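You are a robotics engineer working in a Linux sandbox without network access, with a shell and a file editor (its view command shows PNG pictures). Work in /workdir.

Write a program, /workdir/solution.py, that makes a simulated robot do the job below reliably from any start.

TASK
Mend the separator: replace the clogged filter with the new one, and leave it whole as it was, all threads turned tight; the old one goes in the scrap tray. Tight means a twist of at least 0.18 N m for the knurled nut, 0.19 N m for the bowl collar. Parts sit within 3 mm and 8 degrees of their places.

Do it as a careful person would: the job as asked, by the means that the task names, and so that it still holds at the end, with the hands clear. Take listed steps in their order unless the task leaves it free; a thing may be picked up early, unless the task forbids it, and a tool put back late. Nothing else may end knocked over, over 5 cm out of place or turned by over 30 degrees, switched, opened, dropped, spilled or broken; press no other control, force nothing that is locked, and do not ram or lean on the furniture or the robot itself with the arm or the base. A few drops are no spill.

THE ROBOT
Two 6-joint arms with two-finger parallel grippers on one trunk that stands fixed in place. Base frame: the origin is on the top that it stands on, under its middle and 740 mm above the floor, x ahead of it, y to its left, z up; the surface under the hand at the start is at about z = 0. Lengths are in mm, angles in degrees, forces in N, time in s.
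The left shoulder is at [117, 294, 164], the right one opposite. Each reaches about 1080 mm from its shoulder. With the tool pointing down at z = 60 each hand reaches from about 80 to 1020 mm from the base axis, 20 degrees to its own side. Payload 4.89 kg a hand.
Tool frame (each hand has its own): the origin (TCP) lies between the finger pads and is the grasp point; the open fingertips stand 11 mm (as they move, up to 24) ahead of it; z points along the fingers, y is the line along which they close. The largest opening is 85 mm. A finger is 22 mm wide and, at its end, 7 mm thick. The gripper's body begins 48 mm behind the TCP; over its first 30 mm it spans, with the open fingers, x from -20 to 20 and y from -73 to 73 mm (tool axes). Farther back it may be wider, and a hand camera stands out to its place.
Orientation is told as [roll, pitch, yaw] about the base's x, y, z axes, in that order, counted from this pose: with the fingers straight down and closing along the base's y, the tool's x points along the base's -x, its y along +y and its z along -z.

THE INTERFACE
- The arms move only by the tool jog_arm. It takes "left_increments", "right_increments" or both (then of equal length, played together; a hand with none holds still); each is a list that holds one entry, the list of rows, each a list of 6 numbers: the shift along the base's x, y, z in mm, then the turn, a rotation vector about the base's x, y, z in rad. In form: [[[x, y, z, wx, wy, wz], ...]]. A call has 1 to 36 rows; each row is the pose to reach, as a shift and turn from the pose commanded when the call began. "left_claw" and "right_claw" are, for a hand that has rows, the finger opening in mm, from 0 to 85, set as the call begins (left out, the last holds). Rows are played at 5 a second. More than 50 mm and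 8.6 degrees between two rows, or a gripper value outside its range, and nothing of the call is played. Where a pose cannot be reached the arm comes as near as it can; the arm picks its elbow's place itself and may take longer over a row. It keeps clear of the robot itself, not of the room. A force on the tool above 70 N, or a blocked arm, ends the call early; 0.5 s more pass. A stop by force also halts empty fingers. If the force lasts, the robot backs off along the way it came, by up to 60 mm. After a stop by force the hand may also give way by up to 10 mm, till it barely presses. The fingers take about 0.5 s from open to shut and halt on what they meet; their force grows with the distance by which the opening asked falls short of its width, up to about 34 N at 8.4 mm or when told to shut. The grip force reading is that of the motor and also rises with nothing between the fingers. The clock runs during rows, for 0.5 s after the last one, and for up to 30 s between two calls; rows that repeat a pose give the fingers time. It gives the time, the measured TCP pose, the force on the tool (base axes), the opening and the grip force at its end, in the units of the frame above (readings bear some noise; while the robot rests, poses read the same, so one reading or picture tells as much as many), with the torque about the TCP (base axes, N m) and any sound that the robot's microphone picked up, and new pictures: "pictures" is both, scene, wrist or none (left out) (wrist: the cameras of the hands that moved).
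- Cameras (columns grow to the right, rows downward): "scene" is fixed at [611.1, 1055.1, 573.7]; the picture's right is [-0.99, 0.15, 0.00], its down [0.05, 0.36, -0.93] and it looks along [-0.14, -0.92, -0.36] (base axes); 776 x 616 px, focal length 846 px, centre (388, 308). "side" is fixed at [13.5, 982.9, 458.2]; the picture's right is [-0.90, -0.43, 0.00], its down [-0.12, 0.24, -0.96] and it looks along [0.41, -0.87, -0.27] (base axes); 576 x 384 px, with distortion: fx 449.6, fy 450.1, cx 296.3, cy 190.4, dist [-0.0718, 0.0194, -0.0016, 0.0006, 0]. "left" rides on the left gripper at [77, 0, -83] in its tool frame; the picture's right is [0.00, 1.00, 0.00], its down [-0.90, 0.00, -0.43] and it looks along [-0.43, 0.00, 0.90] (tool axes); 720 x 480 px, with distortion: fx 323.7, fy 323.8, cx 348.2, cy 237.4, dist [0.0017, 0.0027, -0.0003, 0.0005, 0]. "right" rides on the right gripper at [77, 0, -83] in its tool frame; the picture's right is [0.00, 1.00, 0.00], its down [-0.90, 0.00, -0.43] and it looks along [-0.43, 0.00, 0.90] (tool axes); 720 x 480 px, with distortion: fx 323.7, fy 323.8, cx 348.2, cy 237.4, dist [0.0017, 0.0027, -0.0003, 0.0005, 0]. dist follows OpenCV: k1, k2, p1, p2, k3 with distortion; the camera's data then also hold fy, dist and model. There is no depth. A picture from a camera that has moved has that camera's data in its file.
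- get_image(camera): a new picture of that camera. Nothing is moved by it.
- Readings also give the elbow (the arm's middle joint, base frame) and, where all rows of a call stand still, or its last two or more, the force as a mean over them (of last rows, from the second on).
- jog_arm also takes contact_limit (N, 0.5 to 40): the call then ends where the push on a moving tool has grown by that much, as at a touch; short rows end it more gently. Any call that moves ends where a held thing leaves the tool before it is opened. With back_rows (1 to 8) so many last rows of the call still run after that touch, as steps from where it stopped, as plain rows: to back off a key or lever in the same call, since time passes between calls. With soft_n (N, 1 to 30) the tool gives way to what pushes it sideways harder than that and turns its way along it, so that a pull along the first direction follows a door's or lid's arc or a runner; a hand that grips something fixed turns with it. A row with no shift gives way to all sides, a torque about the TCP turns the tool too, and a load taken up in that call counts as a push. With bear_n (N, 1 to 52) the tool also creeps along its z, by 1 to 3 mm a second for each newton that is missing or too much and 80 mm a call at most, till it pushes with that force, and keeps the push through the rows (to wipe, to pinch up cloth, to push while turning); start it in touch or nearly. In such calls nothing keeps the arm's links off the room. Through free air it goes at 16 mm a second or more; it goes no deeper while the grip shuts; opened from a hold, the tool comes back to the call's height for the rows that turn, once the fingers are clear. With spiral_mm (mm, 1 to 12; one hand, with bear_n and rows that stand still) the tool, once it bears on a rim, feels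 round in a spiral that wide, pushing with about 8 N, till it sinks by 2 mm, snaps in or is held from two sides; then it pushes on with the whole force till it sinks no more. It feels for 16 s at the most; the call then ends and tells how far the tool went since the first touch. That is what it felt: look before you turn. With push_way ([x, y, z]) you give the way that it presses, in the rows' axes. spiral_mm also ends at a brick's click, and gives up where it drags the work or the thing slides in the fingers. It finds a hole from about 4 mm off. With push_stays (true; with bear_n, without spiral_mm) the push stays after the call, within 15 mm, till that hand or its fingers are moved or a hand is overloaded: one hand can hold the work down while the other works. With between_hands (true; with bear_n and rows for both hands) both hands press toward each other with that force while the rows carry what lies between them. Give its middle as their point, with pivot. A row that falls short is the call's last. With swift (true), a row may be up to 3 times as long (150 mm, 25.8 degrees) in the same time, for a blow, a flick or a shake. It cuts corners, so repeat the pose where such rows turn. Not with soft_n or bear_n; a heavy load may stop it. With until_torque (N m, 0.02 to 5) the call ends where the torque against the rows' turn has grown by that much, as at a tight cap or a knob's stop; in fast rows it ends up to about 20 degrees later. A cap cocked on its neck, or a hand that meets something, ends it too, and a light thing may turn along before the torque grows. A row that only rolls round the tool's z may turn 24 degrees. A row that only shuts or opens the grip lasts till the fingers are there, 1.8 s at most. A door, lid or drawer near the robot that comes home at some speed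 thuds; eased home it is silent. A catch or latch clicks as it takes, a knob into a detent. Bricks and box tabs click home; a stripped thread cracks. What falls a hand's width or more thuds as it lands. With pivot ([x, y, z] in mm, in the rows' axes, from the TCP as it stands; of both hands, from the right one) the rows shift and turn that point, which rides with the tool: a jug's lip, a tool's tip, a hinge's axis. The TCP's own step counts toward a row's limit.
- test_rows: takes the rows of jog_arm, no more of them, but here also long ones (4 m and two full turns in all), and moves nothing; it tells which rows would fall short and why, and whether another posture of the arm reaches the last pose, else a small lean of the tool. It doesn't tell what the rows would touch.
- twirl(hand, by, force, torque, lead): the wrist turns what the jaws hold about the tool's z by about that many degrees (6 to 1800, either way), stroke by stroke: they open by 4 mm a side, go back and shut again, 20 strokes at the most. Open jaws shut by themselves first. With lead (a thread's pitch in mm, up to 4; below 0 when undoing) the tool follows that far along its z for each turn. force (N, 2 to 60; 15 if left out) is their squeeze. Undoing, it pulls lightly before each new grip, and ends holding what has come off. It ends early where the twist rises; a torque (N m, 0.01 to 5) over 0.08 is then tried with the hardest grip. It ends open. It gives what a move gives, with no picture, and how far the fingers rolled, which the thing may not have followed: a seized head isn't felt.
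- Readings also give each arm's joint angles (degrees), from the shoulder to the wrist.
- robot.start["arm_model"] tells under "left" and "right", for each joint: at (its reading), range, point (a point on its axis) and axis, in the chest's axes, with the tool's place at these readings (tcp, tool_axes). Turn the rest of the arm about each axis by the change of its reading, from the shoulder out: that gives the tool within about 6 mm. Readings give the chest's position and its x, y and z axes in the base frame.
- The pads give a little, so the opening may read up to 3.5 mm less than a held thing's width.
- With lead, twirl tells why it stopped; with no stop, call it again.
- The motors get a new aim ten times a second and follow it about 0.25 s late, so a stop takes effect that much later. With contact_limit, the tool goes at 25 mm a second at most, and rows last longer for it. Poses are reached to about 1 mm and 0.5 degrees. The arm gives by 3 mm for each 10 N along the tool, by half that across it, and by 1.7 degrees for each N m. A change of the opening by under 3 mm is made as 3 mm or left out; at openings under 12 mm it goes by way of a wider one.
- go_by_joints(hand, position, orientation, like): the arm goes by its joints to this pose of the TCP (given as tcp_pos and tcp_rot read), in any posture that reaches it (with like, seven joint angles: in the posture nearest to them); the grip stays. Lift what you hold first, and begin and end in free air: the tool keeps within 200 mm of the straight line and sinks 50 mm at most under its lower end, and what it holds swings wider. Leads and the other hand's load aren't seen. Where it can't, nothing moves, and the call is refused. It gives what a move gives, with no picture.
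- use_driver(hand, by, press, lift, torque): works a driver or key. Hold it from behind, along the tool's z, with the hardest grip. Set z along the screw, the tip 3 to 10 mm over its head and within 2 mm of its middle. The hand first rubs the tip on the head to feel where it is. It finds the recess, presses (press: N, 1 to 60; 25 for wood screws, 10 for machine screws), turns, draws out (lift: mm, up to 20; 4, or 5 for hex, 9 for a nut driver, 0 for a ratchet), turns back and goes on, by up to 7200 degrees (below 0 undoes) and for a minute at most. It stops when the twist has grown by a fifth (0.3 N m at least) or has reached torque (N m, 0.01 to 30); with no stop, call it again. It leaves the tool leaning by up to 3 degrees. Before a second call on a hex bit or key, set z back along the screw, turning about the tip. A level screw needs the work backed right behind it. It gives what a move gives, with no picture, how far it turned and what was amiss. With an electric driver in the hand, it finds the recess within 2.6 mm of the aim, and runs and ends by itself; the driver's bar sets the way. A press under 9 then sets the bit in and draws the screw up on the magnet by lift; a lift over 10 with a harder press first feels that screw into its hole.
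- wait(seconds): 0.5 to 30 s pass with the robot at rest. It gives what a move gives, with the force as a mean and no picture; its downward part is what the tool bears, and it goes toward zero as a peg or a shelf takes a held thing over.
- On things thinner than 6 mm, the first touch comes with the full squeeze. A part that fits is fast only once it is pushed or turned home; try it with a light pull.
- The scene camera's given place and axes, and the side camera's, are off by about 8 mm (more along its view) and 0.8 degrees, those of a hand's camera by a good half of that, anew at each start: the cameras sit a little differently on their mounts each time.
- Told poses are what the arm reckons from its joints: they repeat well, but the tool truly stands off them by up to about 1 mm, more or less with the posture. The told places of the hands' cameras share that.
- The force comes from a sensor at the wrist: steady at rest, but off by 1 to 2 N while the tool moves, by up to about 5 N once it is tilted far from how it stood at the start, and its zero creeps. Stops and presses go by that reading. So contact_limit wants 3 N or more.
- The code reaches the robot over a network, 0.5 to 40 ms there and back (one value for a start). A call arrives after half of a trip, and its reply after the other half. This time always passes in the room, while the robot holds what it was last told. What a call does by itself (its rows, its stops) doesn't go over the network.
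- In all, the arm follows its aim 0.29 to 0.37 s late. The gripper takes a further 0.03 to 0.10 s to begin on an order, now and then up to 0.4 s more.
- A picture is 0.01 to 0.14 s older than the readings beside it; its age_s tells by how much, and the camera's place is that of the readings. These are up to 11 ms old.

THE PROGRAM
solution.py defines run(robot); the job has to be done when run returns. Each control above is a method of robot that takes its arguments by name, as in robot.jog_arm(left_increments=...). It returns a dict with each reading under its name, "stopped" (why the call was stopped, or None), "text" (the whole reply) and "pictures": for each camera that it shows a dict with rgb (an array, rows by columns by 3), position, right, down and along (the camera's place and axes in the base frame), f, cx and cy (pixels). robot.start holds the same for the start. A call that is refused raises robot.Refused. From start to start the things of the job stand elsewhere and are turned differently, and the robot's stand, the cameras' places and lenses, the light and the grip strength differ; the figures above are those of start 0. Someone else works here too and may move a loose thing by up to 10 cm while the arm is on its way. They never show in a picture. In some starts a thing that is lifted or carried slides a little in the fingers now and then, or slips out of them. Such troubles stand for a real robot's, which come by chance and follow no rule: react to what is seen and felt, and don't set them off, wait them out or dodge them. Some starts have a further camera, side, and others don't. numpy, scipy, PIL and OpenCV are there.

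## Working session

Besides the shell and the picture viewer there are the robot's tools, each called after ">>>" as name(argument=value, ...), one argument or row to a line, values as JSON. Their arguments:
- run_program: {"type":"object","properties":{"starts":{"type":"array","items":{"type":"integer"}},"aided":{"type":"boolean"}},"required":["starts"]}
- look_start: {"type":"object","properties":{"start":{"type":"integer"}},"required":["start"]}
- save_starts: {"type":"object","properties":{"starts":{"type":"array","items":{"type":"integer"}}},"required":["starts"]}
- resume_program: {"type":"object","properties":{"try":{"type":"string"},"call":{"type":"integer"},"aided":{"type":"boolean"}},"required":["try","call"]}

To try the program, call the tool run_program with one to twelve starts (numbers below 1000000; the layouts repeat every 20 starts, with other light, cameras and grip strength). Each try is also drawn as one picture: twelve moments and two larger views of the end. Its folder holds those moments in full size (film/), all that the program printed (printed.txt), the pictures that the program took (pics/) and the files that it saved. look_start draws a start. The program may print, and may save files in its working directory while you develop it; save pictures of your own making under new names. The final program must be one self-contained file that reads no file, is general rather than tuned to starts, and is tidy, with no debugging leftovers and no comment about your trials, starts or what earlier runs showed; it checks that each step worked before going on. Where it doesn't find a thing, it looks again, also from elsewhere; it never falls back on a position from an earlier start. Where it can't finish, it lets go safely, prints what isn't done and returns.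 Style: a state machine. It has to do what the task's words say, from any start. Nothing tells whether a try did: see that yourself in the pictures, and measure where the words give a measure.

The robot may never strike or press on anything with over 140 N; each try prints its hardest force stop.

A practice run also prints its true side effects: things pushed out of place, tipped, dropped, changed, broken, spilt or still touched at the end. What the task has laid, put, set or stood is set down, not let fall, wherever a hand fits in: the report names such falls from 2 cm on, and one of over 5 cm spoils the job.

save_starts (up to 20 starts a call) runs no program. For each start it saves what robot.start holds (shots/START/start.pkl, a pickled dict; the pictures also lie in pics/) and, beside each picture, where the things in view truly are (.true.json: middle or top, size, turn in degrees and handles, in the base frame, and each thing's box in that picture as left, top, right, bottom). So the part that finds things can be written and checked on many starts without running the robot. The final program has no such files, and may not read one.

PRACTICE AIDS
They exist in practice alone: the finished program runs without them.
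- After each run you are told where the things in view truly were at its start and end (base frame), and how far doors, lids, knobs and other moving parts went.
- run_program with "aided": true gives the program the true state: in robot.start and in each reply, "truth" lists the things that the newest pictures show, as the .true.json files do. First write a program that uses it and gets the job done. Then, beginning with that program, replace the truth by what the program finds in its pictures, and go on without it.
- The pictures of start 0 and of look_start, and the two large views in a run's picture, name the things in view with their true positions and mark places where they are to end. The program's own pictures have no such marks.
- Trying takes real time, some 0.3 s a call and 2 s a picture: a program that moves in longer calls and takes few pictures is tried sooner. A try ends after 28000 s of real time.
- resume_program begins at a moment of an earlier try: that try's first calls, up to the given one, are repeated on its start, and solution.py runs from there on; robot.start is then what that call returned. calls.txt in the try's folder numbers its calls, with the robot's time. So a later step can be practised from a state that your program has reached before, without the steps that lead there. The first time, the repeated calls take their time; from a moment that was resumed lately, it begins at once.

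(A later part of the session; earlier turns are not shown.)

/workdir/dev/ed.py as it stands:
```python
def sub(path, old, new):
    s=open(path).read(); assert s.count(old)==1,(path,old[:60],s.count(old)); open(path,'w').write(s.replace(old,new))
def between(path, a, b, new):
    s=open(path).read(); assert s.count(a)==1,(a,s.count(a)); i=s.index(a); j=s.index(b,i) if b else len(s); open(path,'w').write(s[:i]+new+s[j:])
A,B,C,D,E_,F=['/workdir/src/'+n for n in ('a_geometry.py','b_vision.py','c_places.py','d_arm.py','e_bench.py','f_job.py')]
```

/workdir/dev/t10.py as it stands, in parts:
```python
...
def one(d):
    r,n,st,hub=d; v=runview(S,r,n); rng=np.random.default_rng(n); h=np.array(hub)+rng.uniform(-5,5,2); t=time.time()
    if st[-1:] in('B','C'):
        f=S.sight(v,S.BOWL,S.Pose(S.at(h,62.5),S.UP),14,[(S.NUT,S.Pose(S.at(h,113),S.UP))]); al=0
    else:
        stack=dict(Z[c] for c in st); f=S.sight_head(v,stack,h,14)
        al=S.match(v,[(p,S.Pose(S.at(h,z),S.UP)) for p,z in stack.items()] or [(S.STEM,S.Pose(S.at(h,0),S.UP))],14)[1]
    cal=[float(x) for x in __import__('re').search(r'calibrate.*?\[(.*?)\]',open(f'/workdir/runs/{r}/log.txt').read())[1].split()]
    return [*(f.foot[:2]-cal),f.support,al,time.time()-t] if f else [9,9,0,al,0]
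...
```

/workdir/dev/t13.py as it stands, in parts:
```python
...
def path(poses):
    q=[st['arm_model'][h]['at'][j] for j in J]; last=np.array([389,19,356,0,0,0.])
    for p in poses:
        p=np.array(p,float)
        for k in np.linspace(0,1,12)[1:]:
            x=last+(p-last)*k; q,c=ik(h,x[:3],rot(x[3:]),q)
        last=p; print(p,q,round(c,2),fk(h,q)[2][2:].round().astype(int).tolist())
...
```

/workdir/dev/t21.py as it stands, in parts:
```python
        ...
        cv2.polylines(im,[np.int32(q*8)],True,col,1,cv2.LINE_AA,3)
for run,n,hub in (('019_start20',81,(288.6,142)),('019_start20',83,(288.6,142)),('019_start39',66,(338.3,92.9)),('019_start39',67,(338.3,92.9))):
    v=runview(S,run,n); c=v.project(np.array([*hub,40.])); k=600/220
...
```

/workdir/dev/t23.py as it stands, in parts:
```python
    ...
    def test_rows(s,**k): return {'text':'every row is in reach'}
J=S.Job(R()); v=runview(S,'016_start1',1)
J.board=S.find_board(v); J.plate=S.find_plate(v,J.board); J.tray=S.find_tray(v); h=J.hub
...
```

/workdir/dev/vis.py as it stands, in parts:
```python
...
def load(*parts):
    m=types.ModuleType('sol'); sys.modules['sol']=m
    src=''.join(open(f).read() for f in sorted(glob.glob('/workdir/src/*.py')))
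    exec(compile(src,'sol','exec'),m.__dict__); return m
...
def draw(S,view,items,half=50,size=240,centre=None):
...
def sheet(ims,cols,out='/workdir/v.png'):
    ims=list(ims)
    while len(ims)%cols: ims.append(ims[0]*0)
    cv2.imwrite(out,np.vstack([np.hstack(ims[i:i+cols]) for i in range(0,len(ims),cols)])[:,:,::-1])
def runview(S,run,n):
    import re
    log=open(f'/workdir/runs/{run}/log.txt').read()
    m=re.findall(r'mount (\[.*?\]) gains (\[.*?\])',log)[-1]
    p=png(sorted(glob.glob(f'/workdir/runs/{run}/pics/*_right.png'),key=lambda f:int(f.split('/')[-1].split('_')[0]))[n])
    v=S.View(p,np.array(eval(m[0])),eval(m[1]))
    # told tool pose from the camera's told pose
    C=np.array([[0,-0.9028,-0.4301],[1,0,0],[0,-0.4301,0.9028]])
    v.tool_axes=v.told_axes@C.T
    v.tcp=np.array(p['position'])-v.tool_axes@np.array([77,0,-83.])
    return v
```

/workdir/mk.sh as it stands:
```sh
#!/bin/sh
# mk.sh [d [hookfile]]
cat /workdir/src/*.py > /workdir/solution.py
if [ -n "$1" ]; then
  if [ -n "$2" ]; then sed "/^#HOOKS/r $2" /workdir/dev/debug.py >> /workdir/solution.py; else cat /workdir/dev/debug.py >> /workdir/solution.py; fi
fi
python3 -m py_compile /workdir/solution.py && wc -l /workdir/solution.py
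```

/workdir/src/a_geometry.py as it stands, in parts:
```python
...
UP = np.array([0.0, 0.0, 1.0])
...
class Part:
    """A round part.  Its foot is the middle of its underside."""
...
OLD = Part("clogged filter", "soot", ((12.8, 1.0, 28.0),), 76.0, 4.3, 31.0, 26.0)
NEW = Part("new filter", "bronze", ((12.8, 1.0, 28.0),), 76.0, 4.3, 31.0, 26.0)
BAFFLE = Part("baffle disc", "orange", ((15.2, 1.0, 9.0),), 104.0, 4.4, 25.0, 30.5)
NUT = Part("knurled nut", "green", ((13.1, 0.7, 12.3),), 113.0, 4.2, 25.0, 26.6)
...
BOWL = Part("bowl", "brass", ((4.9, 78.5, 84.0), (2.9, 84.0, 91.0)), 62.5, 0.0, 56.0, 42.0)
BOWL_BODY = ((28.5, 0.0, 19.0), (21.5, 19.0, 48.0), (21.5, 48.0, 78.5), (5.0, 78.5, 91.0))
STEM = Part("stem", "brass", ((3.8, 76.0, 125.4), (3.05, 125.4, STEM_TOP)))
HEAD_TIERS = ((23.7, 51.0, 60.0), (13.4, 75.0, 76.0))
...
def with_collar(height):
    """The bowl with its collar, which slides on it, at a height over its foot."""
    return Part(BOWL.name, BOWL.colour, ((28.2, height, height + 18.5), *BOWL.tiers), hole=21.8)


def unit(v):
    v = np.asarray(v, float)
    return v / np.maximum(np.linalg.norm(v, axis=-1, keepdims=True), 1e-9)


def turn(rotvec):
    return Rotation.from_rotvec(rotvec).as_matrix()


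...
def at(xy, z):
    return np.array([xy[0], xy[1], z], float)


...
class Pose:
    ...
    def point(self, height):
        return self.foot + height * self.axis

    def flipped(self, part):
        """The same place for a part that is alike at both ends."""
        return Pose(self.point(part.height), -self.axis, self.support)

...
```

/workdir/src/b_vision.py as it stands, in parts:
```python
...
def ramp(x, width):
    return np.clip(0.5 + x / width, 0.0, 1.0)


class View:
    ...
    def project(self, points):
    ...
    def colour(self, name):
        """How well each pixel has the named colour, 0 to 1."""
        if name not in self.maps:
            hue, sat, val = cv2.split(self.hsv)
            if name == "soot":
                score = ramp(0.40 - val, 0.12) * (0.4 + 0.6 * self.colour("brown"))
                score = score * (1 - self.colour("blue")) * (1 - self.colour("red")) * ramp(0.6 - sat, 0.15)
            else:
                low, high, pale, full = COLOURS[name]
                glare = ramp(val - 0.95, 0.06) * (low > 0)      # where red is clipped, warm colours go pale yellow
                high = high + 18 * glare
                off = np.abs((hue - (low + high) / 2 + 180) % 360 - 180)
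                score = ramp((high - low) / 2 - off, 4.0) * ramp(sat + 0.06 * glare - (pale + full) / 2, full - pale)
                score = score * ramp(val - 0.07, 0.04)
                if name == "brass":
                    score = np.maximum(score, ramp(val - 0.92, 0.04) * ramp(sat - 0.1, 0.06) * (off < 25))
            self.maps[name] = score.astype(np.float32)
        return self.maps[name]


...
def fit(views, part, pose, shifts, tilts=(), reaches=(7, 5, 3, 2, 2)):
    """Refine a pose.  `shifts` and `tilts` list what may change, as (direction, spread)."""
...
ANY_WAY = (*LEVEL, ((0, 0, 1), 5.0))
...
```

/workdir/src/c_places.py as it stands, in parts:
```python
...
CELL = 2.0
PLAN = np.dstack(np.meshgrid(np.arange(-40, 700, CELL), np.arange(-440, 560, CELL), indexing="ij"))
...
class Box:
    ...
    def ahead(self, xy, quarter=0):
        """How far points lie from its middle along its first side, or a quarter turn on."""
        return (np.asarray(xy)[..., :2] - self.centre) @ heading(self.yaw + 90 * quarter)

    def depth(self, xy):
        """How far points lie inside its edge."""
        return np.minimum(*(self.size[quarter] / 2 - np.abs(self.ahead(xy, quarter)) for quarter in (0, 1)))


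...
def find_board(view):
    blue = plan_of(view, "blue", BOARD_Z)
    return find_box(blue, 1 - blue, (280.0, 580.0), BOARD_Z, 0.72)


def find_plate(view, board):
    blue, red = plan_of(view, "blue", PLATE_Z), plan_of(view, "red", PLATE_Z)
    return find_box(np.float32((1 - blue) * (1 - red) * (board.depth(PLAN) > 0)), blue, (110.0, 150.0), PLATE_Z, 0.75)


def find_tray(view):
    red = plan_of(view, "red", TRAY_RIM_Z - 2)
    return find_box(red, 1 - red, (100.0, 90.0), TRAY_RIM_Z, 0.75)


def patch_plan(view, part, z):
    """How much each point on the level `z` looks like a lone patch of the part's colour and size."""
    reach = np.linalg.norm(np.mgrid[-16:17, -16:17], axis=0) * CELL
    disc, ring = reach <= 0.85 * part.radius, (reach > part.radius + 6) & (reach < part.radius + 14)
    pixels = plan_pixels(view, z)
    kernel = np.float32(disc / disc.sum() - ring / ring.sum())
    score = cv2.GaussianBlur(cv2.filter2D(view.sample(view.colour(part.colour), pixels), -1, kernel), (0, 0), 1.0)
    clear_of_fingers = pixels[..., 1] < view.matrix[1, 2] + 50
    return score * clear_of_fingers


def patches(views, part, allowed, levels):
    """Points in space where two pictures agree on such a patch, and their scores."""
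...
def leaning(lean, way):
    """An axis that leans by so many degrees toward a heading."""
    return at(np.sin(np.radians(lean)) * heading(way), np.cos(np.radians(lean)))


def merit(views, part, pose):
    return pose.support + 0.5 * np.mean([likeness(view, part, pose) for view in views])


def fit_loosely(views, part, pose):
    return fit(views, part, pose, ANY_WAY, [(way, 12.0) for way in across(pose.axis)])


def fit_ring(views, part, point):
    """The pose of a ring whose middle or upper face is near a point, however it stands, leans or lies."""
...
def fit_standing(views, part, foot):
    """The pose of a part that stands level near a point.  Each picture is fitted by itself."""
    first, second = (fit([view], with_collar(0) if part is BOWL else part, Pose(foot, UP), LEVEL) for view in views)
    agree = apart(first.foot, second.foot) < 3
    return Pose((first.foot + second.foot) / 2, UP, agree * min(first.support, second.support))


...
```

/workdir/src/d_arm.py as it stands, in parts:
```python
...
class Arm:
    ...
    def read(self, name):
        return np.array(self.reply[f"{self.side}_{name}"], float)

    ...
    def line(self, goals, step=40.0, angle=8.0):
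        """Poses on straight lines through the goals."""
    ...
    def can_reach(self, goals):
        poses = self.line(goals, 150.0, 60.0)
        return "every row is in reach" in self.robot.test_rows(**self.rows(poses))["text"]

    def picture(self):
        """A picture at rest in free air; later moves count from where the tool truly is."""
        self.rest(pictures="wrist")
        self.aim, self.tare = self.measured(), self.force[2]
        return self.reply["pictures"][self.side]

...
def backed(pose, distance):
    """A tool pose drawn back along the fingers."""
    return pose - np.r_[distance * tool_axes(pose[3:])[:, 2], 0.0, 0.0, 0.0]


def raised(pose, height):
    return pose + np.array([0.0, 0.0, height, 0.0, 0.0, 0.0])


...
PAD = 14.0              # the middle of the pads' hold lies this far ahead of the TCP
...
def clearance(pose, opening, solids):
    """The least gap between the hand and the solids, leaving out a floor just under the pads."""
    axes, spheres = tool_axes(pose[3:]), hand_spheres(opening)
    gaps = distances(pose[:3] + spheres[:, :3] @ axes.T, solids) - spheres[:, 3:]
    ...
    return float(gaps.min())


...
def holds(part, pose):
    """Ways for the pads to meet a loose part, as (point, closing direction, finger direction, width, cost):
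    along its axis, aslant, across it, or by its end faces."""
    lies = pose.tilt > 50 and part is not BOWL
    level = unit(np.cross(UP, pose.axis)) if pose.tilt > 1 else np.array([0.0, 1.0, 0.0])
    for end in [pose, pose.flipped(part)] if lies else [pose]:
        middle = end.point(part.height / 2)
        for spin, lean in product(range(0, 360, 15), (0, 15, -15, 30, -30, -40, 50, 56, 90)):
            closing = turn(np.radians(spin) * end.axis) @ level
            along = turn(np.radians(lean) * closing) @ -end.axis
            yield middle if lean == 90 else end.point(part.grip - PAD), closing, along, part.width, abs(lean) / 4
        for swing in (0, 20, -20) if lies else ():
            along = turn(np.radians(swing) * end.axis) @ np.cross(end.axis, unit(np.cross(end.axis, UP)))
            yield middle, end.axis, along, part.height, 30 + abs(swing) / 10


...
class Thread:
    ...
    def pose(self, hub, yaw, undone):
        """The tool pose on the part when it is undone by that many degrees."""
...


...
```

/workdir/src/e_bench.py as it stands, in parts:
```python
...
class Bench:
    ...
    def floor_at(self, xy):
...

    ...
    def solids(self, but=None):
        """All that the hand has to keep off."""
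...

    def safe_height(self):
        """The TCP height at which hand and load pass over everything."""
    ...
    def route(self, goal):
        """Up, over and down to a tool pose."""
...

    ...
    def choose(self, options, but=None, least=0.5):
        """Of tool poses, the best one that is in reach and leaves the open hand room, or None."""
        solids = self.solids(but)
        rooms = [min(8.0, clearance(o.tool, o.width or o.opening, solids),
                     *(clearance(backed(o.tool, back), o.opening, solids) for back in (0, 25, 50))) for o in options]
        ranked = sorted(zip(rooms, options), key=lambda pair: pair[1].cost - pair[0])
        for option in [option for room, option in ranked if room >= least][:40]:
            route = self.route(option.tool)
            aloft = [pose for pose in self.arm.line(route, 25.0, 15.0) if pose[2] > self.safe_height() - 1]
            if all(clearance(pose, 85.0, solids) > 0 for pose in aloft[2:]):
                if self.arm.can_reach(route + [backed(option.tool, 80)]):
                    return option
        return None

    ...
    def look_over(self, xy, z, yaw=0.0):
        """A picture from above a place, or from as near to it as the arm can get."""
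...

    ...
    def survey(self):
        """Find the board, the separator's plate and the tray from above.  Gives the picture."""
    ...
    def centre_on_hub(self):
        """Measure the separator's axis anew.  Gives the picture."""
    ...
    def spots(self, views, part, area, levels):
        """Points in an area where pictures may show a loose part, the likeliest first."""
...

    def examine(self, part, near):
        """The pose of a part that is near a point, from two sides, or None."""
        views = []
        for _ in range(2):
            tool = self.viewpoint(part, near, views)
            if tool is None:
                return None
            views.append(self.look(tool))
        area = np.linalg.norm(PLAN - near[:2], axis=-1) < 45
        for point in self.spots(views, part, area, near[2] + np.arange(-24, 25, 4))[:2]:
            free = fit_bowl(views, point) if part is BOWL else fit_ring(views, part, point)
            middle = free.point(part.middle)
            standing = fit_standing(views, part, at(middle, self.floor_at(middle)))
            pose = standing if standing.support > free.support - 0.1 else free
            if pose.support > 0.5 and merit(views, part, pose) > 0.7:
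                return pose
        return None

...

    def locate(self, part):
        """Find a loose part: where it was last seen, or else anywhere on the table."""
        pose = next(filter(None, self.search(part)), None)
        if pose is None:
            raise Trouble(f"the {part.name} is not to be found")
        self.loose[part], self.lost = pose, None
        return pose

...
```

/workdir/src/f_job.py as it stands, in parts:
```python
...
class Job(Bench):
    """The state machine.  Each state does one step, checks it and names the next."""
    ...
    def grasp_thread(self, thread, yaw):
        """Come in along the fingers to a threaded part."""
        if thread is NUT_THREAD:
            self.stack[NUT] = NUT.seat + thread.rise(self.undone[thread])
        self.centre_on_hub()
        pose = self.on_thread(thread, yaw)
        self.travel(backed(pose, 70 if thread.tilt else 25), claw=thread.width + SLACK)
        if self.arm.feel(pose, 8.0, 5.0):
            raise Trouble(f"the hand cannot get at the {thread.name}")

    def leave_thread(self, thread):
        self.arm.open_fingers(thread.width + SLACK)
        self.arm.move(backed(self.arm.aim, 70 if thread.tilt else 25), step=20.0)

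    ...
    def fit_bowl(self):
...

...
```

View /workdir/v.png

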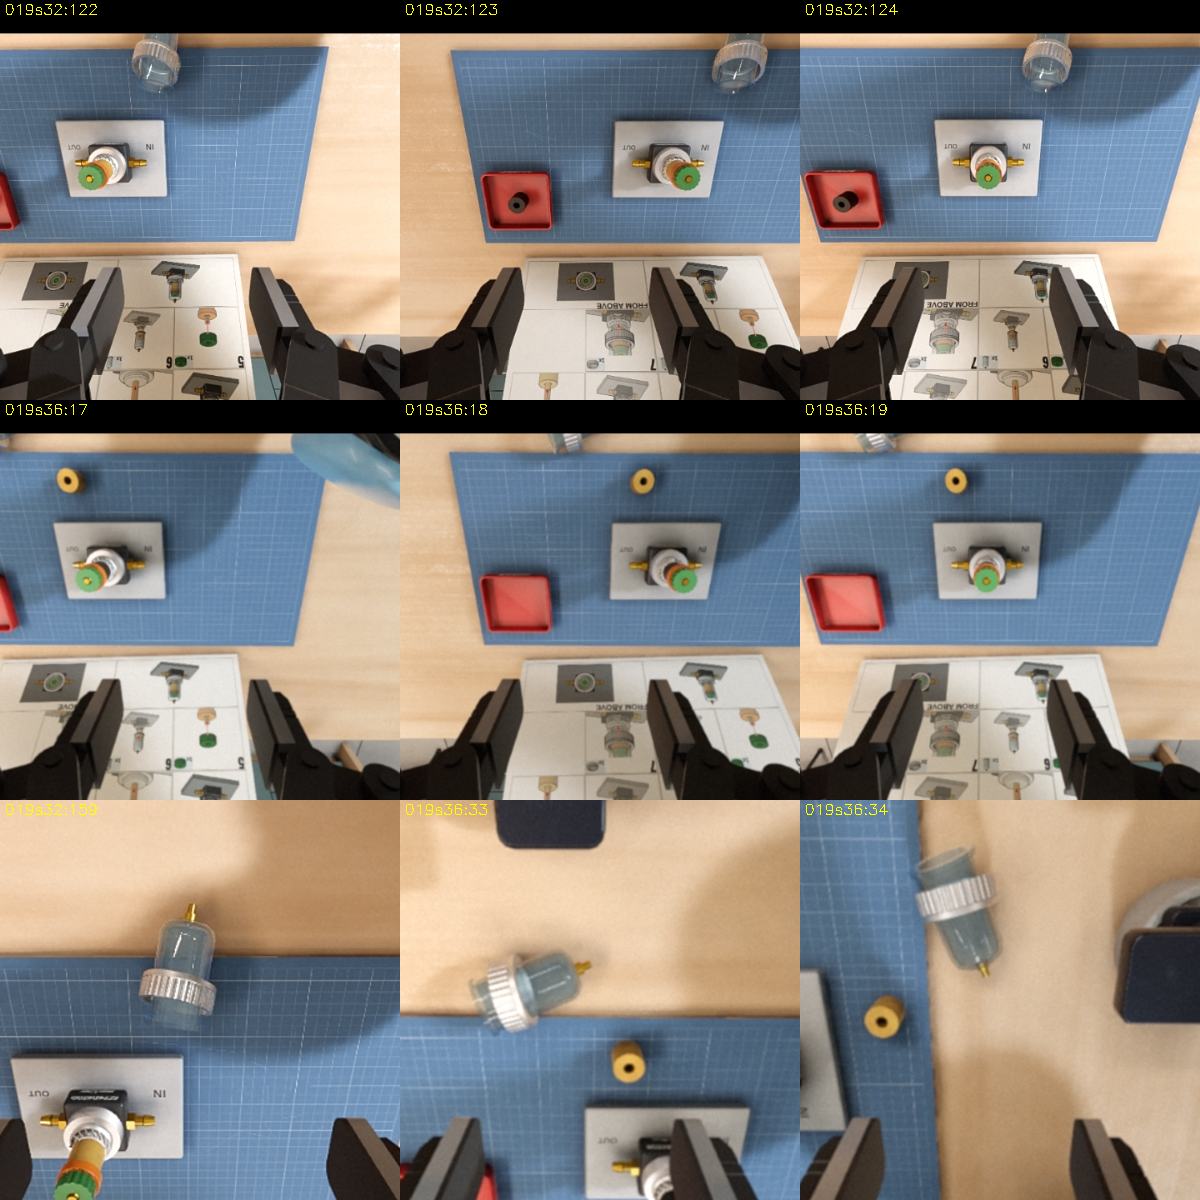

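```bash
cd /workdir; cp -r src src_019; python3 - <<'E'
import sys; sys.path.insert(0,'dev')
from ed import *
sub(A,'''BOWL_BODY =''','''COLLAR = Part("bowl collar", "silver", ((28.2, 0.0, 18.5),))
BOWL_BODY =''')
sub(B,'''            else:
                low, high, pale, full''','''            elif name == "silver":
                score = ramp(0.17 - sat, 0.1) * ramp(val - 0.33, 0.1)
            else:
                low, high, pale, full''')
sub(C,'''    reach = np.linalg.norm(np.mgrid[-16:17, -16:17], axis=0) * CELL
''','''    reach = np.linalg.norm(np.mgrid[-21:22, -21:22], axis=0) * CELL
''')
sub(F,'''backed(pose, 70 if thread.tilt else 25), claw''','''backed(pose, 25), claw''')
sub(F,'''backed(self.arm.aim, 70 if thread.tilt else 25), step''','''backed(self.arm.aim, 25), step''')
E
cd dev; cat > t24.py <<'E'
from vis import *
S=load(); np.set_printoptions(precision=1,suppress=True,linewidth=170)
ims=[]
for run,ns,tr in (('019_start32',(122,123,124),(272,66,37)),('019_start32',(131,132,133),(272,66,37)),('019_start36',(17,18,19),(173,-38,28)),('019_start36',(26,27,28),(173,-38,28))):
    v=runview(S,run,1); board=S.find_board(v); plate=S.find_plate(v,board)
    V=[runview(S,run,n) for n in ns]; print([v.tcp for v in V])
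    p,s=S.patches(V,S.COLLAR,(board.depth(S.PLAN)>-200)&(board.ahead(S.PLAN)<181)&(plate.depth(S.PLAN)<0),np.arange(6,120,8))
    o=np.argsort(-s)[:6]; print(run,tr,[(p[i].tolist(),round(float(s[i]),2)) for i in o])
    ims+=[cv2.resize(V[2].picture['rgb'],(450,300)),cv2.resize(np.uint8(255*np.dstack([V[2].colour('silver')]*3)),(450,300))]
sheet(ims,2)
E
python3 t24.py
```

```text
[array([388.9, 105.3, 340.7]), array([ 388.9, -114.6,  340.4]), array([389.2,  -4.9, 340.6])]
019_start32 (272, 66, 37) [([272.0, 66.0, 46.0], 0.7), ([566.0, 164.0, 30.0], 0.51), ([550.0, 140.0, 62.0], 0.51), ([516.0, 120.0, 118.0], 0.47), ([572.0, 54.0, 14.0], 0.33), ([256.0, 378.0, 6.0], 0.33)]
[array([279.3, 215.2, 399.9]), array([ 278.6, -224.3,  401. ]), array([279. ,  -4.6, 400.2])]
019_start32 (272, 66, 37) [([256.0, 72.0, 46.0], 0.76), ([334.0, -6.0, 102.0], 0.59), ([334.0, -54.0, 70.0], 0.46), ([334.0, 42.0, 78.0], 0.43), ([446.0, -50.0, 6.0], 0.42), ([446.0, 40.0, 6.0], 0.39)]
[array([339.6, 204. , 340. ]), array([339.6, -14.4, 340.1]), array([339.8,  94.5, 340.8])]
019_start36 (173, -38, 28) [([506.0, -78.0, 54.0], 0.59), ([518.0, -28.0, 22.0], 0.47), ([478.0, 62.0, 94.0], 0.45), ([516.0, 268.0, 22.0], 0.45), ([484.0, 230.0, 86.0], 0.44), ([482.0, 114.0, 86.0], 0.42)]
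[array([311.1, 154.4, 400.8]), array([ 229.8, -125.2,  399.7]), array([229.1,  94.5, 400.4])]
019_start36 (173, -38, 28) [([178.0, -38.0, 30.0], 0.78), ([284.0, 140.0, 78.0], 0.56), ([284.0, 56.0, 86.0], 0.5), ([284.0, 80.0, 118.0], 0.47), ([396.0, 40.0, 6.0], 0.38), ([376.0, 18.0, 6.0], 0.35)]
```

View /workdir/v.png

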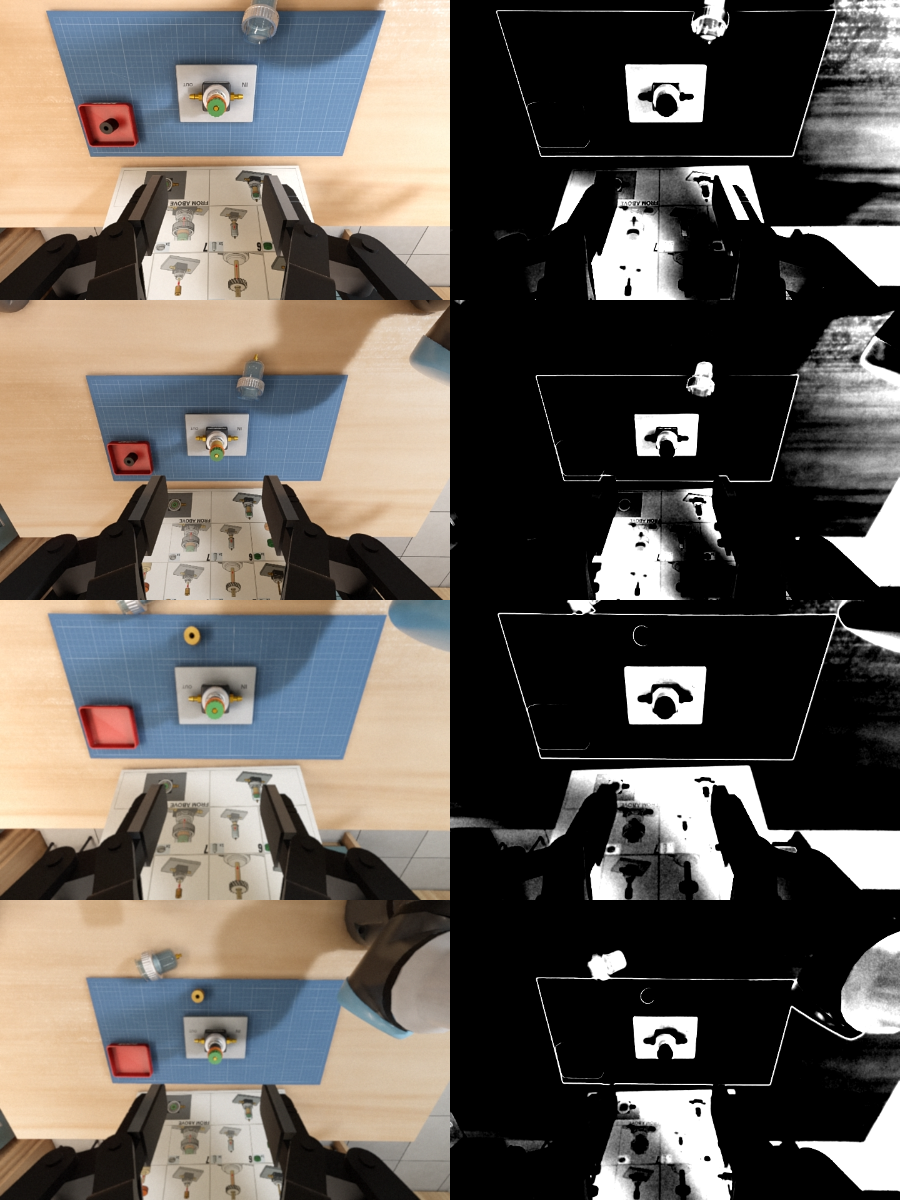

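```bash
cd /workdir/dev; cat > t25.py <<'E'
from vis import *
from dataclasses import replace
S=load(); np.set_printoptions(precision=1,suppress=True,linewidth=170)
import re
for run in ('019_start32','019_start36','019_start34'):
    n=len(glob.glob(f'/workdir/runs/{run}/pics/*_right.png'))
    print(run,[l[:90] for l in open(f'/workdir/runs/{run}/log.txt') if 'SKIP sep' in l],n)
ims=[]
for run,ns,tr in (('019_start32',(158,159),(252,70,30)),('019_start36',(33,34),(168,-21,25)),('019_start36',(53,54),(168,-21,25)),('019_start34',(-3,-2),(220,-4,43))):
    V=[runview(S,run,n) for n in ns]; print([v.tcp for v in V])
    area=np.linalg.norm(S.PLAN-tr[:2],axis=-1)<80
    for mark in (S.COLLAR,S.BOWL,replace(S.BOWL,colour='bronze')):
        p,s=S.patches(V,mark,area,np.arange(6,70,4)); o=np.argsort(-s)[:4]; print('  ',mark.colour,[(p[i].tolist(),round(float(s[i]),2)) for i in o])
    for v in V:
        c=v.project(np.array(tr,float)); k=300/200; M=np.float32([[k,0,150-k*c[0]],[0,k,150-k*c[1]]])
        ims+=[cv2.warpAffine(v.picture['rgb'],M,(300,300)),cv2.warpAffine(np.uint8(255*np.dstack([v.colour('bronze'),v.colour('silver'),v.colour('brass')*.6])),M,(300,300))]
sheet(ims,4)
E
python3 t25.py
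```

```text
019_start32 ['723/157    SKIP separator bowl [252.0, 70.0, 30.0] 106 -103.0\n'] 160
019_start36 ['239/52    SKIP separator bowl [168.0, -21.0, 25.0] 102 9.0\n', '794/173    SKIP separator bowl [168.0, -21.0, 25.0] 102 9.0\n'] 176
019_start34 ['638/137    SKIP separator bowl [320.0, -55.0, 43.0] 131 -5.0\n'] 141
[array([251.7,  69.3, 252.6]), array([251.6,  70.4, 252.2])]
   silver [([256.0, 70.0, 42.0], 0.69), ([326.0, 40.0, 66.0], 0.4)]
   brass [([240.0, -8.0, 10.0], 0.43), ([214.0, 74.0, 34.0], 0.42), ([238.0, 48.0, 18.0], 0.37), ([232.0, 102.0, 22.0], 0.31)]
   bronze [([214.0, 74.0, 30.0], 0.61), ([246.0, 132.0, 10.0], 0.16)]
[array([156. ,  16.1, 252.2]), array([156. ,  15.7, 251.9])]
   silver [([172.0, -30.0, 46.0], 0.79)]
   brass [([154.0, 16.0, 26.0], 0.64), ([216.0, 42.0, 66.0], 0.5), ([184.0, -74.0, 26.0], 0.39), ([154.0, -62.0, 38.0], 0.35)]
   bronze [([154.0, 16.0, 22.0], 0.42), ([216.0, 42.0, 54.0], 0.33)]
[array([168. , -21.8, 252.7]), array([168. , -20.8, 251.9])]
   silver [([174.0, -32.0, 50.0], 0.77)]
   brass [([154.0, 16.0, 26.0], 0.66), ([186.0, -74.0, 30.0], 0.48), ([156.0, -64.0, 34.0], 0.41), ([188.0, 2.0, 46.0], 0.36)]
   bronze []
[array([319.5, -54.8, 252.4]), array([320.6, -54.8, 251.8])]
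   silver []
   brass [([238.0, -76.0, 10.0], 0.22), ([196.0, 72.0, 30.0], 0.21), ([250.0, 38.0, 46.0], 0.2), ([240.0, 64.0, 6.0], 0.18)]
   bronze []
```

```bash
cd /workdir/dev; cat > t26.py <<'E'
from vis import *
from dataclasses import replace
import time
S=load(); np.set_printoptions(precision=1,suppress=True,linewidth=170)
ims=[]
for run,ns,tr,pt in (('019_start32',(158,159),(252,70,30),(214,74,34)),('019_start36',(33,34),(168,-21,25),(154,16,26)),('019_start36',(53,54),(168,-21,25),(154,16,26))):
    V=[runview(S,run,n) for n in ns]; t=time.time()
    p=S.fit_bowl(V,np.array(pt,float)); print(run,p.point(45.5)-tr,p.tilt,p.axis,p.support,S.merit(V,S.BOWL,p),time.time()-t)
    cs=[(S.fit_loosely(V,S.with_collar(c),p).support,c) for c in range(-10,36,3)]; print(max(cs))
    for v in V: ims.append(draw(S,v,[(S.with_collar(max(cs)[1]),p)],half=70,size=400,centre=v.project(np.array(tr,float))))
sheet(ims,3)
E
python3 t26.py
```

```text
019_start32 [ 0.4 -0.   2.6] 108.53366514239107 [-0.9  0.2 -0.3] 0.5807393789291382 0.806810237467289 3.0757672786712646
(0.6312540173530579, 17)
019_start36 [ 0.9 -0.6  4.9] 89.5140497341993 [-0.3  1.   0. ] 0.4956318438053131 0.6424773260951042 3.0502495765686035
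(0.6369659304618835, 23)
019_start36 [23.1 36.3  4.8] 95.76561865587821 [-1.   0.  -0.1] 0.5075612664222717 0.7798139452934265 3.298989772796631
(0.5071343183517456, 20)
```

View /workdir/v.png

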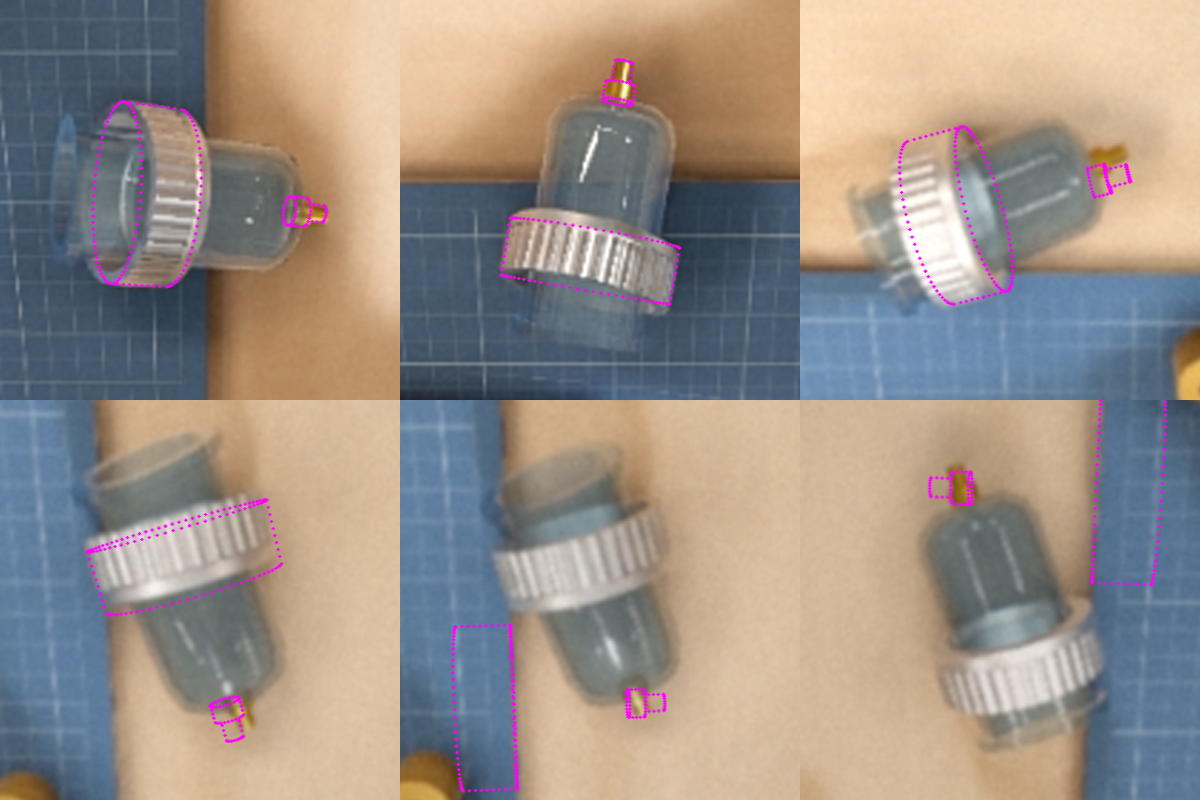

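```bash
cd /workdir; python3 - <<'E'
import sys; sys.path.insert(0,'dev')
from ed import *
between(C,'def fit_bowl','def fit_standing','''def fit_bowl(views, point):
    """The pose of the bowl whose drain is near a point.  The collar is loose on it and may sit askew,
    so the axis is taken from the collar's middle to the drain."""
    ways = range(0, 360, 15)
    seeds = [(UP, 0)] + [(leaning(lean, way), 0) for lean in (12, 25, 45, 70) for way in ways]
    seeds += [(leaning(lean, way), slid) for lean, slid, way in product((90, 102), range(-10, 35, 11), ways)]
    tries = [fit_loosely(views, COLLAR, Pose(point + (slid - BOWL.middle) * axis, axis)) for axis, slid in seeds]
    collar = fit_loosely(views, COLLAR, max(tries, key=lambda pose: merit(views, COLLAR, pose)))
    axis = unit(point - collar.point(COLLAR.middle))
    drain = fit(views, BOWL, Pose(point - BOWL.middle * axis, axis), ANY_WAY, reaches=(5, 3, 2, 2))
    axis = unit(drain.point(BOWL.middle) - collar.point(COLLAR.middle))
    support = (axis @ collar.axis > 0.9) * (collar.support + drain.support) / 2
    return Pose(drain.point(BOWL.middle) - BOWL.middle * axis, axis, support)


''')
E
cd dev; cat > t26.py <<'E'
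from vis import *
from dataclasses import replace
import time
S=load(); np.set_printoptions(precision=1,suppress=True,linewidth=170)
ims=[]
for run,ns,tr in (('019_start32',(158,159),(252,70,30)),('019_start36',(33,34),(168,-21,25)),('019_start36',(53,54),(168,-21,25)),('019_start36',(174,175),(168,-21,25)),('016_start1',(48,49),(336.7,257.8,53.5))):
    V=[runview(S,run,n) for n in ns]; t=time.time()
    area=np.linalg.norm(S.PLAN-tr[:2],axis=-1)<80
    P,s=S.patches(V,S.BOWL,area,np.arange(6,110,4)); res=[]
    for i in np.argsort(-s)[:4]:
        p=S.fit_bowl(V,P[i]); res.append(p); print(run,P[i],round(float(s[i]),2),p.point(45.5)-tr,round(p.tilt),p.axis,round(p.support,2),round(S.merit(V,S.BOWL,p),2),round(time.time()-t))
    p=max(res,key=lambda p:p.support)
    for v in V: ims.append(draw(S,v,[(S.BOWL,p),(S.Part('','',((21,0,66),)),p)],half=70,size=300,centre=v.project(np.array(tr,float))))
sheet(ims,4)
E
python3 t26.py
```

```text
019_start32 [240.  -8.  10.] 0.43 [-10.5 -39.1 -25. ] 83 [-0.  -1.   0.1] 0.25 0.43 4
019_start32 [214.  74.  34.] 0.42 [ 0.1 -0.1  3.2] 104 [-1.   0.2 -0.2] 0.67 0.92 8
019_start32 [238.  48.  18.] 0.37 [19.4  0.3 -1.6] 109 [-0.8 -0.6 -0.3] 0.32 0.44 11
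019_start32 [220.  52. 106.] 0.35 [-17.7 -11.9  38.5] 22 [-0.3 -0.2  0.9] 0.29 0.49 15
019_start36 [154.  16.  26.] 0.64 [-0.7  0.6  1.1] 102 [-0.3  0.9 -0.2] 0.67 0.94 4
019_start36 [216.  42.  78.] 0.52 [26.9 38.1 30.5] 64 [0.6 0.7 0.4] 0.31 0.58 8
019_start36 [184. -74.  26.] 0.39 [  4.1 -13.    4.8] 89 [ 0.3 -1.   0. ] 0.52 0.67 11
019_start36 [182.  46. 106.] 0.38 [ 3.6 31.7 66.4] 67 [0.3 0.9 0.4] 0.2 0.39 14
019_start36 [154.  16.  26.] 0.66 [-0.2  0.6  5.6] 91 [-0.3  0.9 -0. ] 0.46 0.77 4
019_start36 [186. -74.  30.] 0.48 [  5.1 -15.9   4.7] 86 [ 0.4 -0.9  0.1] 0.42 0.61 8
019_start36 [156. -64.  34.] 0.41 [ 7.1 -5.4 11. ] 92 [-0.5 -0.9 -0. ] 0.29 0.43 11
019_start36 [188.   2.  46.] 0.36 [  9.7   7.5 -18.3] 23 [0.3 0.3 0.9] 0.25 0.38 14
019_start36 [154.  16.  22.] 0.64 [-0.5  0.1  0. ] 101 [-0.3  0.9 -0.2] 0.58 0.8 4
019_start36 [192.  12.  14.] 0.4 [ 24.1  23.5 -56.3] 13 [0.1 0.2 1. ] 0.33 0.44 8
019_start36 [182. -76.  22.] 0.39 [  5.6 -16.3   3.5] 101 [ 0.2 -1.  -0.2] 0.39 0.55 11
019_start36 [152. -62.  34.] 0.35 [ 1.4 -6.7 17.6] 107 [-0.3 -0.9 -0.3] 0.26 0.43 15
016_start1 [336. 258.  90.] 0.83 [ 0.2  0.4 -0.1] 1 [-0. -0.  1.] 0.75 1.18 5
```

View /workdir/v.png

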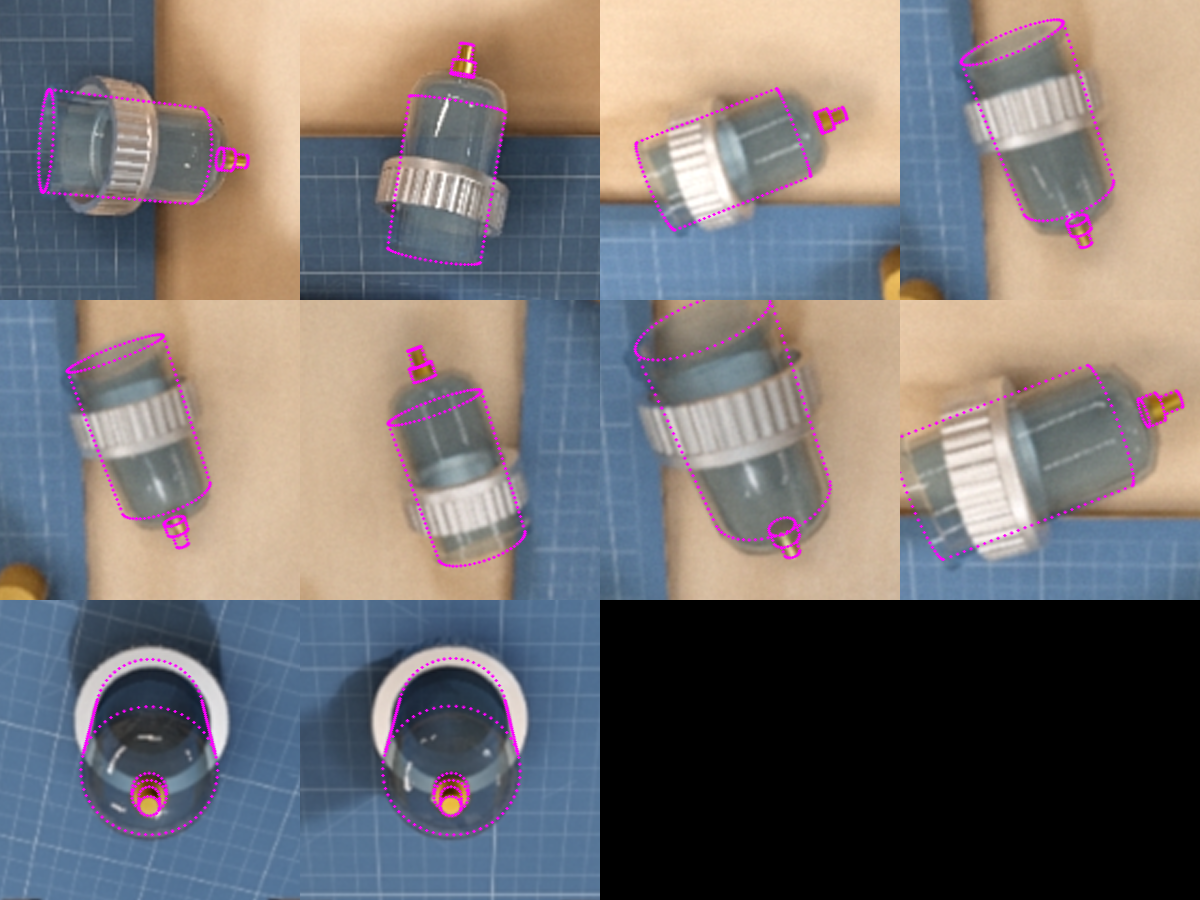

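```bash
cd /workdir; python3 - <<'E'
import sys; sys.path.insert(0,'dev')
from ed import *
between(E_,'        area = np.linalg.norm(PLAN - near[:2], axis=-1) < 45','    def locate','''        area, poses = np.linalg.norm(PLAN - near[:2], axis=-1) < (80 if part is BOWL else 45), []
        for point in self.spots(views, part, area, near[2] + np.arange(-28, 25, 4))[:3 if part is BOWL else 2]:
            free = fit_bowl(views, point) if part is BOWL else fit_ring(views, part, point)
            middle = free.point(part.middle)
            standing = fit_standing(views, part, at(middle, self.floor_at(middle)))
            poses.append(standing if standing.support > free.support - 0.1 else free)
        poses = [pose for pose in poses if pose.support > 0.5 and merit(views, part, pose) > 0.7]
        return max(poses, key=lambda pose: merit(views, part, pose), default=None)

    def search(self, part):
        """Yield poses, or None, from ever wider looks for a part."""
        if part in self.loose:
            yield self.examine(part, self.loose[part].point(part.middle))
            del self.loose[part]
        for back, z, spread in ((0, 340, 110), (110, 400, 220)):
            views = [self.look_over(self.hub + (-back, aside), z) for aside in (spread, -spread, 0)]
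            self.tray = find_tray(views[-1]) or self.tray
            area = self.board.depth(PLAN) > -200
            points = list(self.spots(views, part, area, np.arange(6, 120, 8))[:3])
            if part is BOWL:
                points[1:1] = self.spots(views, COLLAR, area & (self.plate.depth(PLAN) < 0), np.arange(30, 55, 8))[:1]
            for point in points:
                yield self.examine(part, point)

''')
between(D,'    lies = pose.tilt > 50 and part is not BOWL','        for swing in','''    lies = pose.tilt > 50
    ends = [pose, pose.flipped(part)] if lies and part is not BOWL else [pose]
    level = unit(np.cross(UP, pose.axis)) if pose.tilt > 1 else np.array([0.0, 1.0, 0.0])
    for end in ends:
        middle, upper = end.point(part.height / 2), end.point(part.grip - PAD)
        if lies and part is BOWL:
            middle = upper = end.point(BOWL_SHOULDER)
        for spin, lean in product(range(0, 360, 15), (0, 15, -15, 30, -30, -40, 50, 56, 90)):
            closing = turn(np.radians(spin) * end.axis) @ level
            along = turn(np.radians(lean) * closing) @ -end.axis
            yield middle if lean == 90 else upper, closing, along, part.width, abs(lean) / 4
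''')
sub(D,'for swing in (0, 20, -20) if lies else ():','for swing in (0, 20, -20) if len(ends) == 2 else ():')
sub(A,'''STEM = Part(''','''BOWL_SHOULDER = 59.0    # here a lying bowl can be gripped, wherever its collar has slid
STEM = Part(''')
sub(E_,'''            route = self.route(option.tool)
            aloft = [pose for pose in self.arm.line(route, 25.0, 15.0) if pose[2] > self.safe_height() - 1]
            if all(clearance(pose, 85.0, solids) > 0 for pose in aloft[2:]):
                if self.arm.can_reach(route + [backed(option.tool, 80)]):
                    return option
''','''            route, clear = self.route(option.tool), backed(option.tool, 80)
            aloft = [pose for pose in self.arm.line(route, 25.0, 15.0) if pose[2] > height - 1]
            if all(clearance(pose, 85.0, solids) > 0 for pose in aloft[2:]):
                if self.arm.can_reach(route + [clear, raised(clear, max(0.0, height - clear[2]))]):
                    return option
''')
sub(E_,'''        solids = self.solids(but)
        rooms =''','''        solids, height = self.solids(but), self.safe_height()
        rooms =''')
E
./mk.sh; cat dev/debug.py | grep -n resume; ls dev; sed -n 92,100p runs/019_start36/calls.txt
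```

```text
1591 /workdir/solution.py
col.py
debug.py
dr.py
drops.py
ed.py
hubdata.py
kin.py
lib0.py
mkdata.py
mont.py
pv.py
t1.py
t10.py
t11.py
t12.py
t13.py
t14.py
t15.py
t16.py
t17.py
t2.py
t20.py
t21.py
t22.py
t23.py
t24.py
t25.py
t26.py
t3.py
t4.py
t5.py
t6.py
t7.py
t8.py
t9.py
t_cal.py
t_dims.py
t_dims2.py
t_dims3.py
t_sur.py
vis.py
92 194.5 s jog_arm
93 196.6 s jog_arm
94 197.9 s jog_arm
95 199.2 s jog_arm
96 200.7 s jog_arm
97 203.2 s wait
98 206.4 s jog_arm
99 207.7 s jog_arm
100 211.0 s jog_arm
```

```bash
cd /workdir; grep -h calibrate runs/019_start36/log.txt runs/019_start32/log.txt runs/019_start39/log.txt runs/019_start20/log.txt runs/019_start34/log.txt| cut -c1-200; sed -n 604,606p runs/019_start32/calls.txt; sed -n 311,312p runs/019_start39/calls.txt; sed -n 403,405p runs/019_start20/calls.txt; grep -n "new filter" runs/019_start36/log.txt | head -3 | cut -c1-160
cat > dev/resume.py <<'E'
import re as _re
_CASES = {197.9: ('019_start36', 'remove_bowl', BOWL, (OLD, BAFFLE, NUT), 'undo_nut'),
          1092.2: ('019_start32', 'fit_bowl', BOWL, (NEW, BAFFLE, NUT), None),
          598.1: ('019_start39', 'fit_filter', NEW, (), 'fit_baffle'),
          744.5: ('019_start20', 'fit_nut', NUT, (NEW, BAFFLE), 'tighten_nut')}
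_CAL = {
#CAL
}
_init = Job.__init__
def _resumed(self, robot):
    _init(self, robot)
    name, step, part, stack, stop = _CASES[min(_CASES, key=lambda c: abs(c - robot.start['clock']))]
    hub, self.mount, self.gains = map(np.array, _CAL[name])
    self.arm.robot.wait(seconds=1.0)
    self.survey(); self.stack = {p: p.seat for p in stack}
    self.centre_on_hub()
    if OLD in stack: self.locate(NEW)
    self.step, self.lost = step, part
    if stop: setattr(self, stop, lambda: 'fit_bowl' if stop == 'undo_nut' else 'done')
    if stop == 'undo_nut': self.tighten_collar = lambda: 'done'
Job.__init__ = _resumed
E
python3 - <<'E'
import re
out=''
for r in ('019_start36','019_start32','019_start39','019_start20'):
    m=re.findall(r'calibrate.*?\[(.*?)\] mount (\[.*?\]) gains (\[.*?\])',open(f'/workdir/runs/{r}/log.txt').read())[-1]
    out+=f"'{r}': ({[float(x) for x in m[0].split()]}, {m[1]}, {m[2]}),\n"
s=open('/workdir/dev/resume.py').read().replace('#CAL\n',out); open('/workdir/dev/resume.py','w').write(s)
E
./mk.sh d dev/resume.py
```

```text
22/7    calibrate () -> True [340.2  95.4] mount [2.15449, -2.35808, 3.59281, 0.00795, 0.00141, -0.00386] gains [0.999, 0.988, 1.001]
20/6    calibrate () -> True [389.9  -4.8] mount [1.48065, 1.72907, 2.96165, 0.0014, 0.00151, 0.00163] gains [0.986, 0.998, 1.014]
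22/7    calibrate () -> True [339.4  94.6] mount [3.70359, 1.58048, -0.09446, -0.00369, -0.0058, 0.00095] gains [0.991, 0.975, 1.009]
20/6    calibrate () -> True [290.  145.3] mount [1.79787, -3.85206, -4.59746, 0.00025, -0.00798, 0.0009] gains [0.987, 0.999, 1.013]
20/6    calibrate () -> True [390.  44.] mount [-0.18312, -1.43479, -0.17148, -0.0025, -0.00513, -0.00097] gains [1.012, 0.985, 0.988]
604 1092.2 s jog_arm
605 1093.4 s jog_arm
606 1094.8 s jog_arm
311 598.1 s jog_arm
312 599.4 s jog_arm
403 743.3 s jog_arm
404 744.5 s jog_arm
405 744.6 s test_rows
2:3/1    T new filter ([234.0, 53.0, 22.0], 0) yaw -96.0 tcp [280.2, 39.8, 400.2]
6:37/12    examine (new filter [234.  54.  22.]) -> P([234.4  53.8   8. ] t0.0 ax[0. 0.] s0.92) 
103:461/96    examine (new filter [234.4  53.8  22.5]) -> P([234.4  53.9   8. ] t0.0 ax[0. 0.] s0.96) 
1690 /workdir/solution.py
```

>>> resume_program(
  try="019_start36",
  call=94,
  aided=true,
)

```text
start 36: the program ran to its end; ended at 889 s after 756 calls; force stops 0; side effects: none; picture: runs/020_start36/film.png
truly, at the start (base frame, mm): vane ring middle [340.0, 95.0, 72.0], turned -90.0 degrees; new filter middle [234.0, 53.0, 22.0], turned -96.0 degrees; baffle disc middle [340.0, 95.0, 108.0], turned -86.0 degrees; separator bowl middle [340.0, 95.0, 108.0], turned -90.0 degrees; knurled nut middle [340.0, 95.0, 119.0], turned -90.0 degrees; bowl collar middle [340.0, 95.0, 62.0], turned -90.0 degrees; clogged filter middle [340.0, 95.0, 90.0], turned -90.0 degrees; trap scrap top [400.0, -125.0, 12.0], turned -90.0 degrees; separator leaflet middle [600.0, 82.0, 133.0], turned -88.0 degrees; scrap tray middle [400.0, -125.0, 19.0], turned -90.0 degrees; separator head middle [340.0, 95.0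, 68.0], turned -90.0 degrees; work board middle [340.0, 95.0, 4.0], turned -90.0 degrees
truly, at the end (base frame, mm): vane ring middle [337.0, 92.0, 72.0], turned -90.0 degrees; new filter middle [234.0, 53.0, 22.0], turned -96.0 degrees; baffle disc middle [337.0, 92.0, 108.0], turned -85.0 degrees; separator bowl middle [334.0, 405.0, 27.0], turned -20.0 degrees; knurled nut middle [337.0, 92.0, 119.0], turned -90.0 degrees; bowl collar middle [333.0, 383.0, 36.0], turned -174.0 degrees; clogged filter middle [337.0, 92.0, 90.0], turned -90.0 degrees; trap scrap top [400.0, -125.0, 12.0], turned -90.0 degrees; separator head middle [337.0, 92.0, 68.0], turned -90.0 degrees; work board middle [340.0, 95.0, 4.0], turned -90.0 degrees; separator leaflet middle [600.0, 82.0, 133.0], turned -88.0 degrees
In remove_bowl: there is no room for the bowl
In back_off: there is no room for the bowl
In back_off: there is no room for the bowl
In back_off: there is no room for the bowl
In back_off: there is no room for the bowl
In back_off: there is no room for the bowl
In back_off: there is no room for the bowl
In back_off: there is no room for the bowl
While letting go: there is no room for the bowl
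Not done: remove bowl, undo nut, remove nut, remove baffle, scrap filter, fit filter, fit baffle, fit nut, tighten nut, fit bowl, tighten collar, inspect
```

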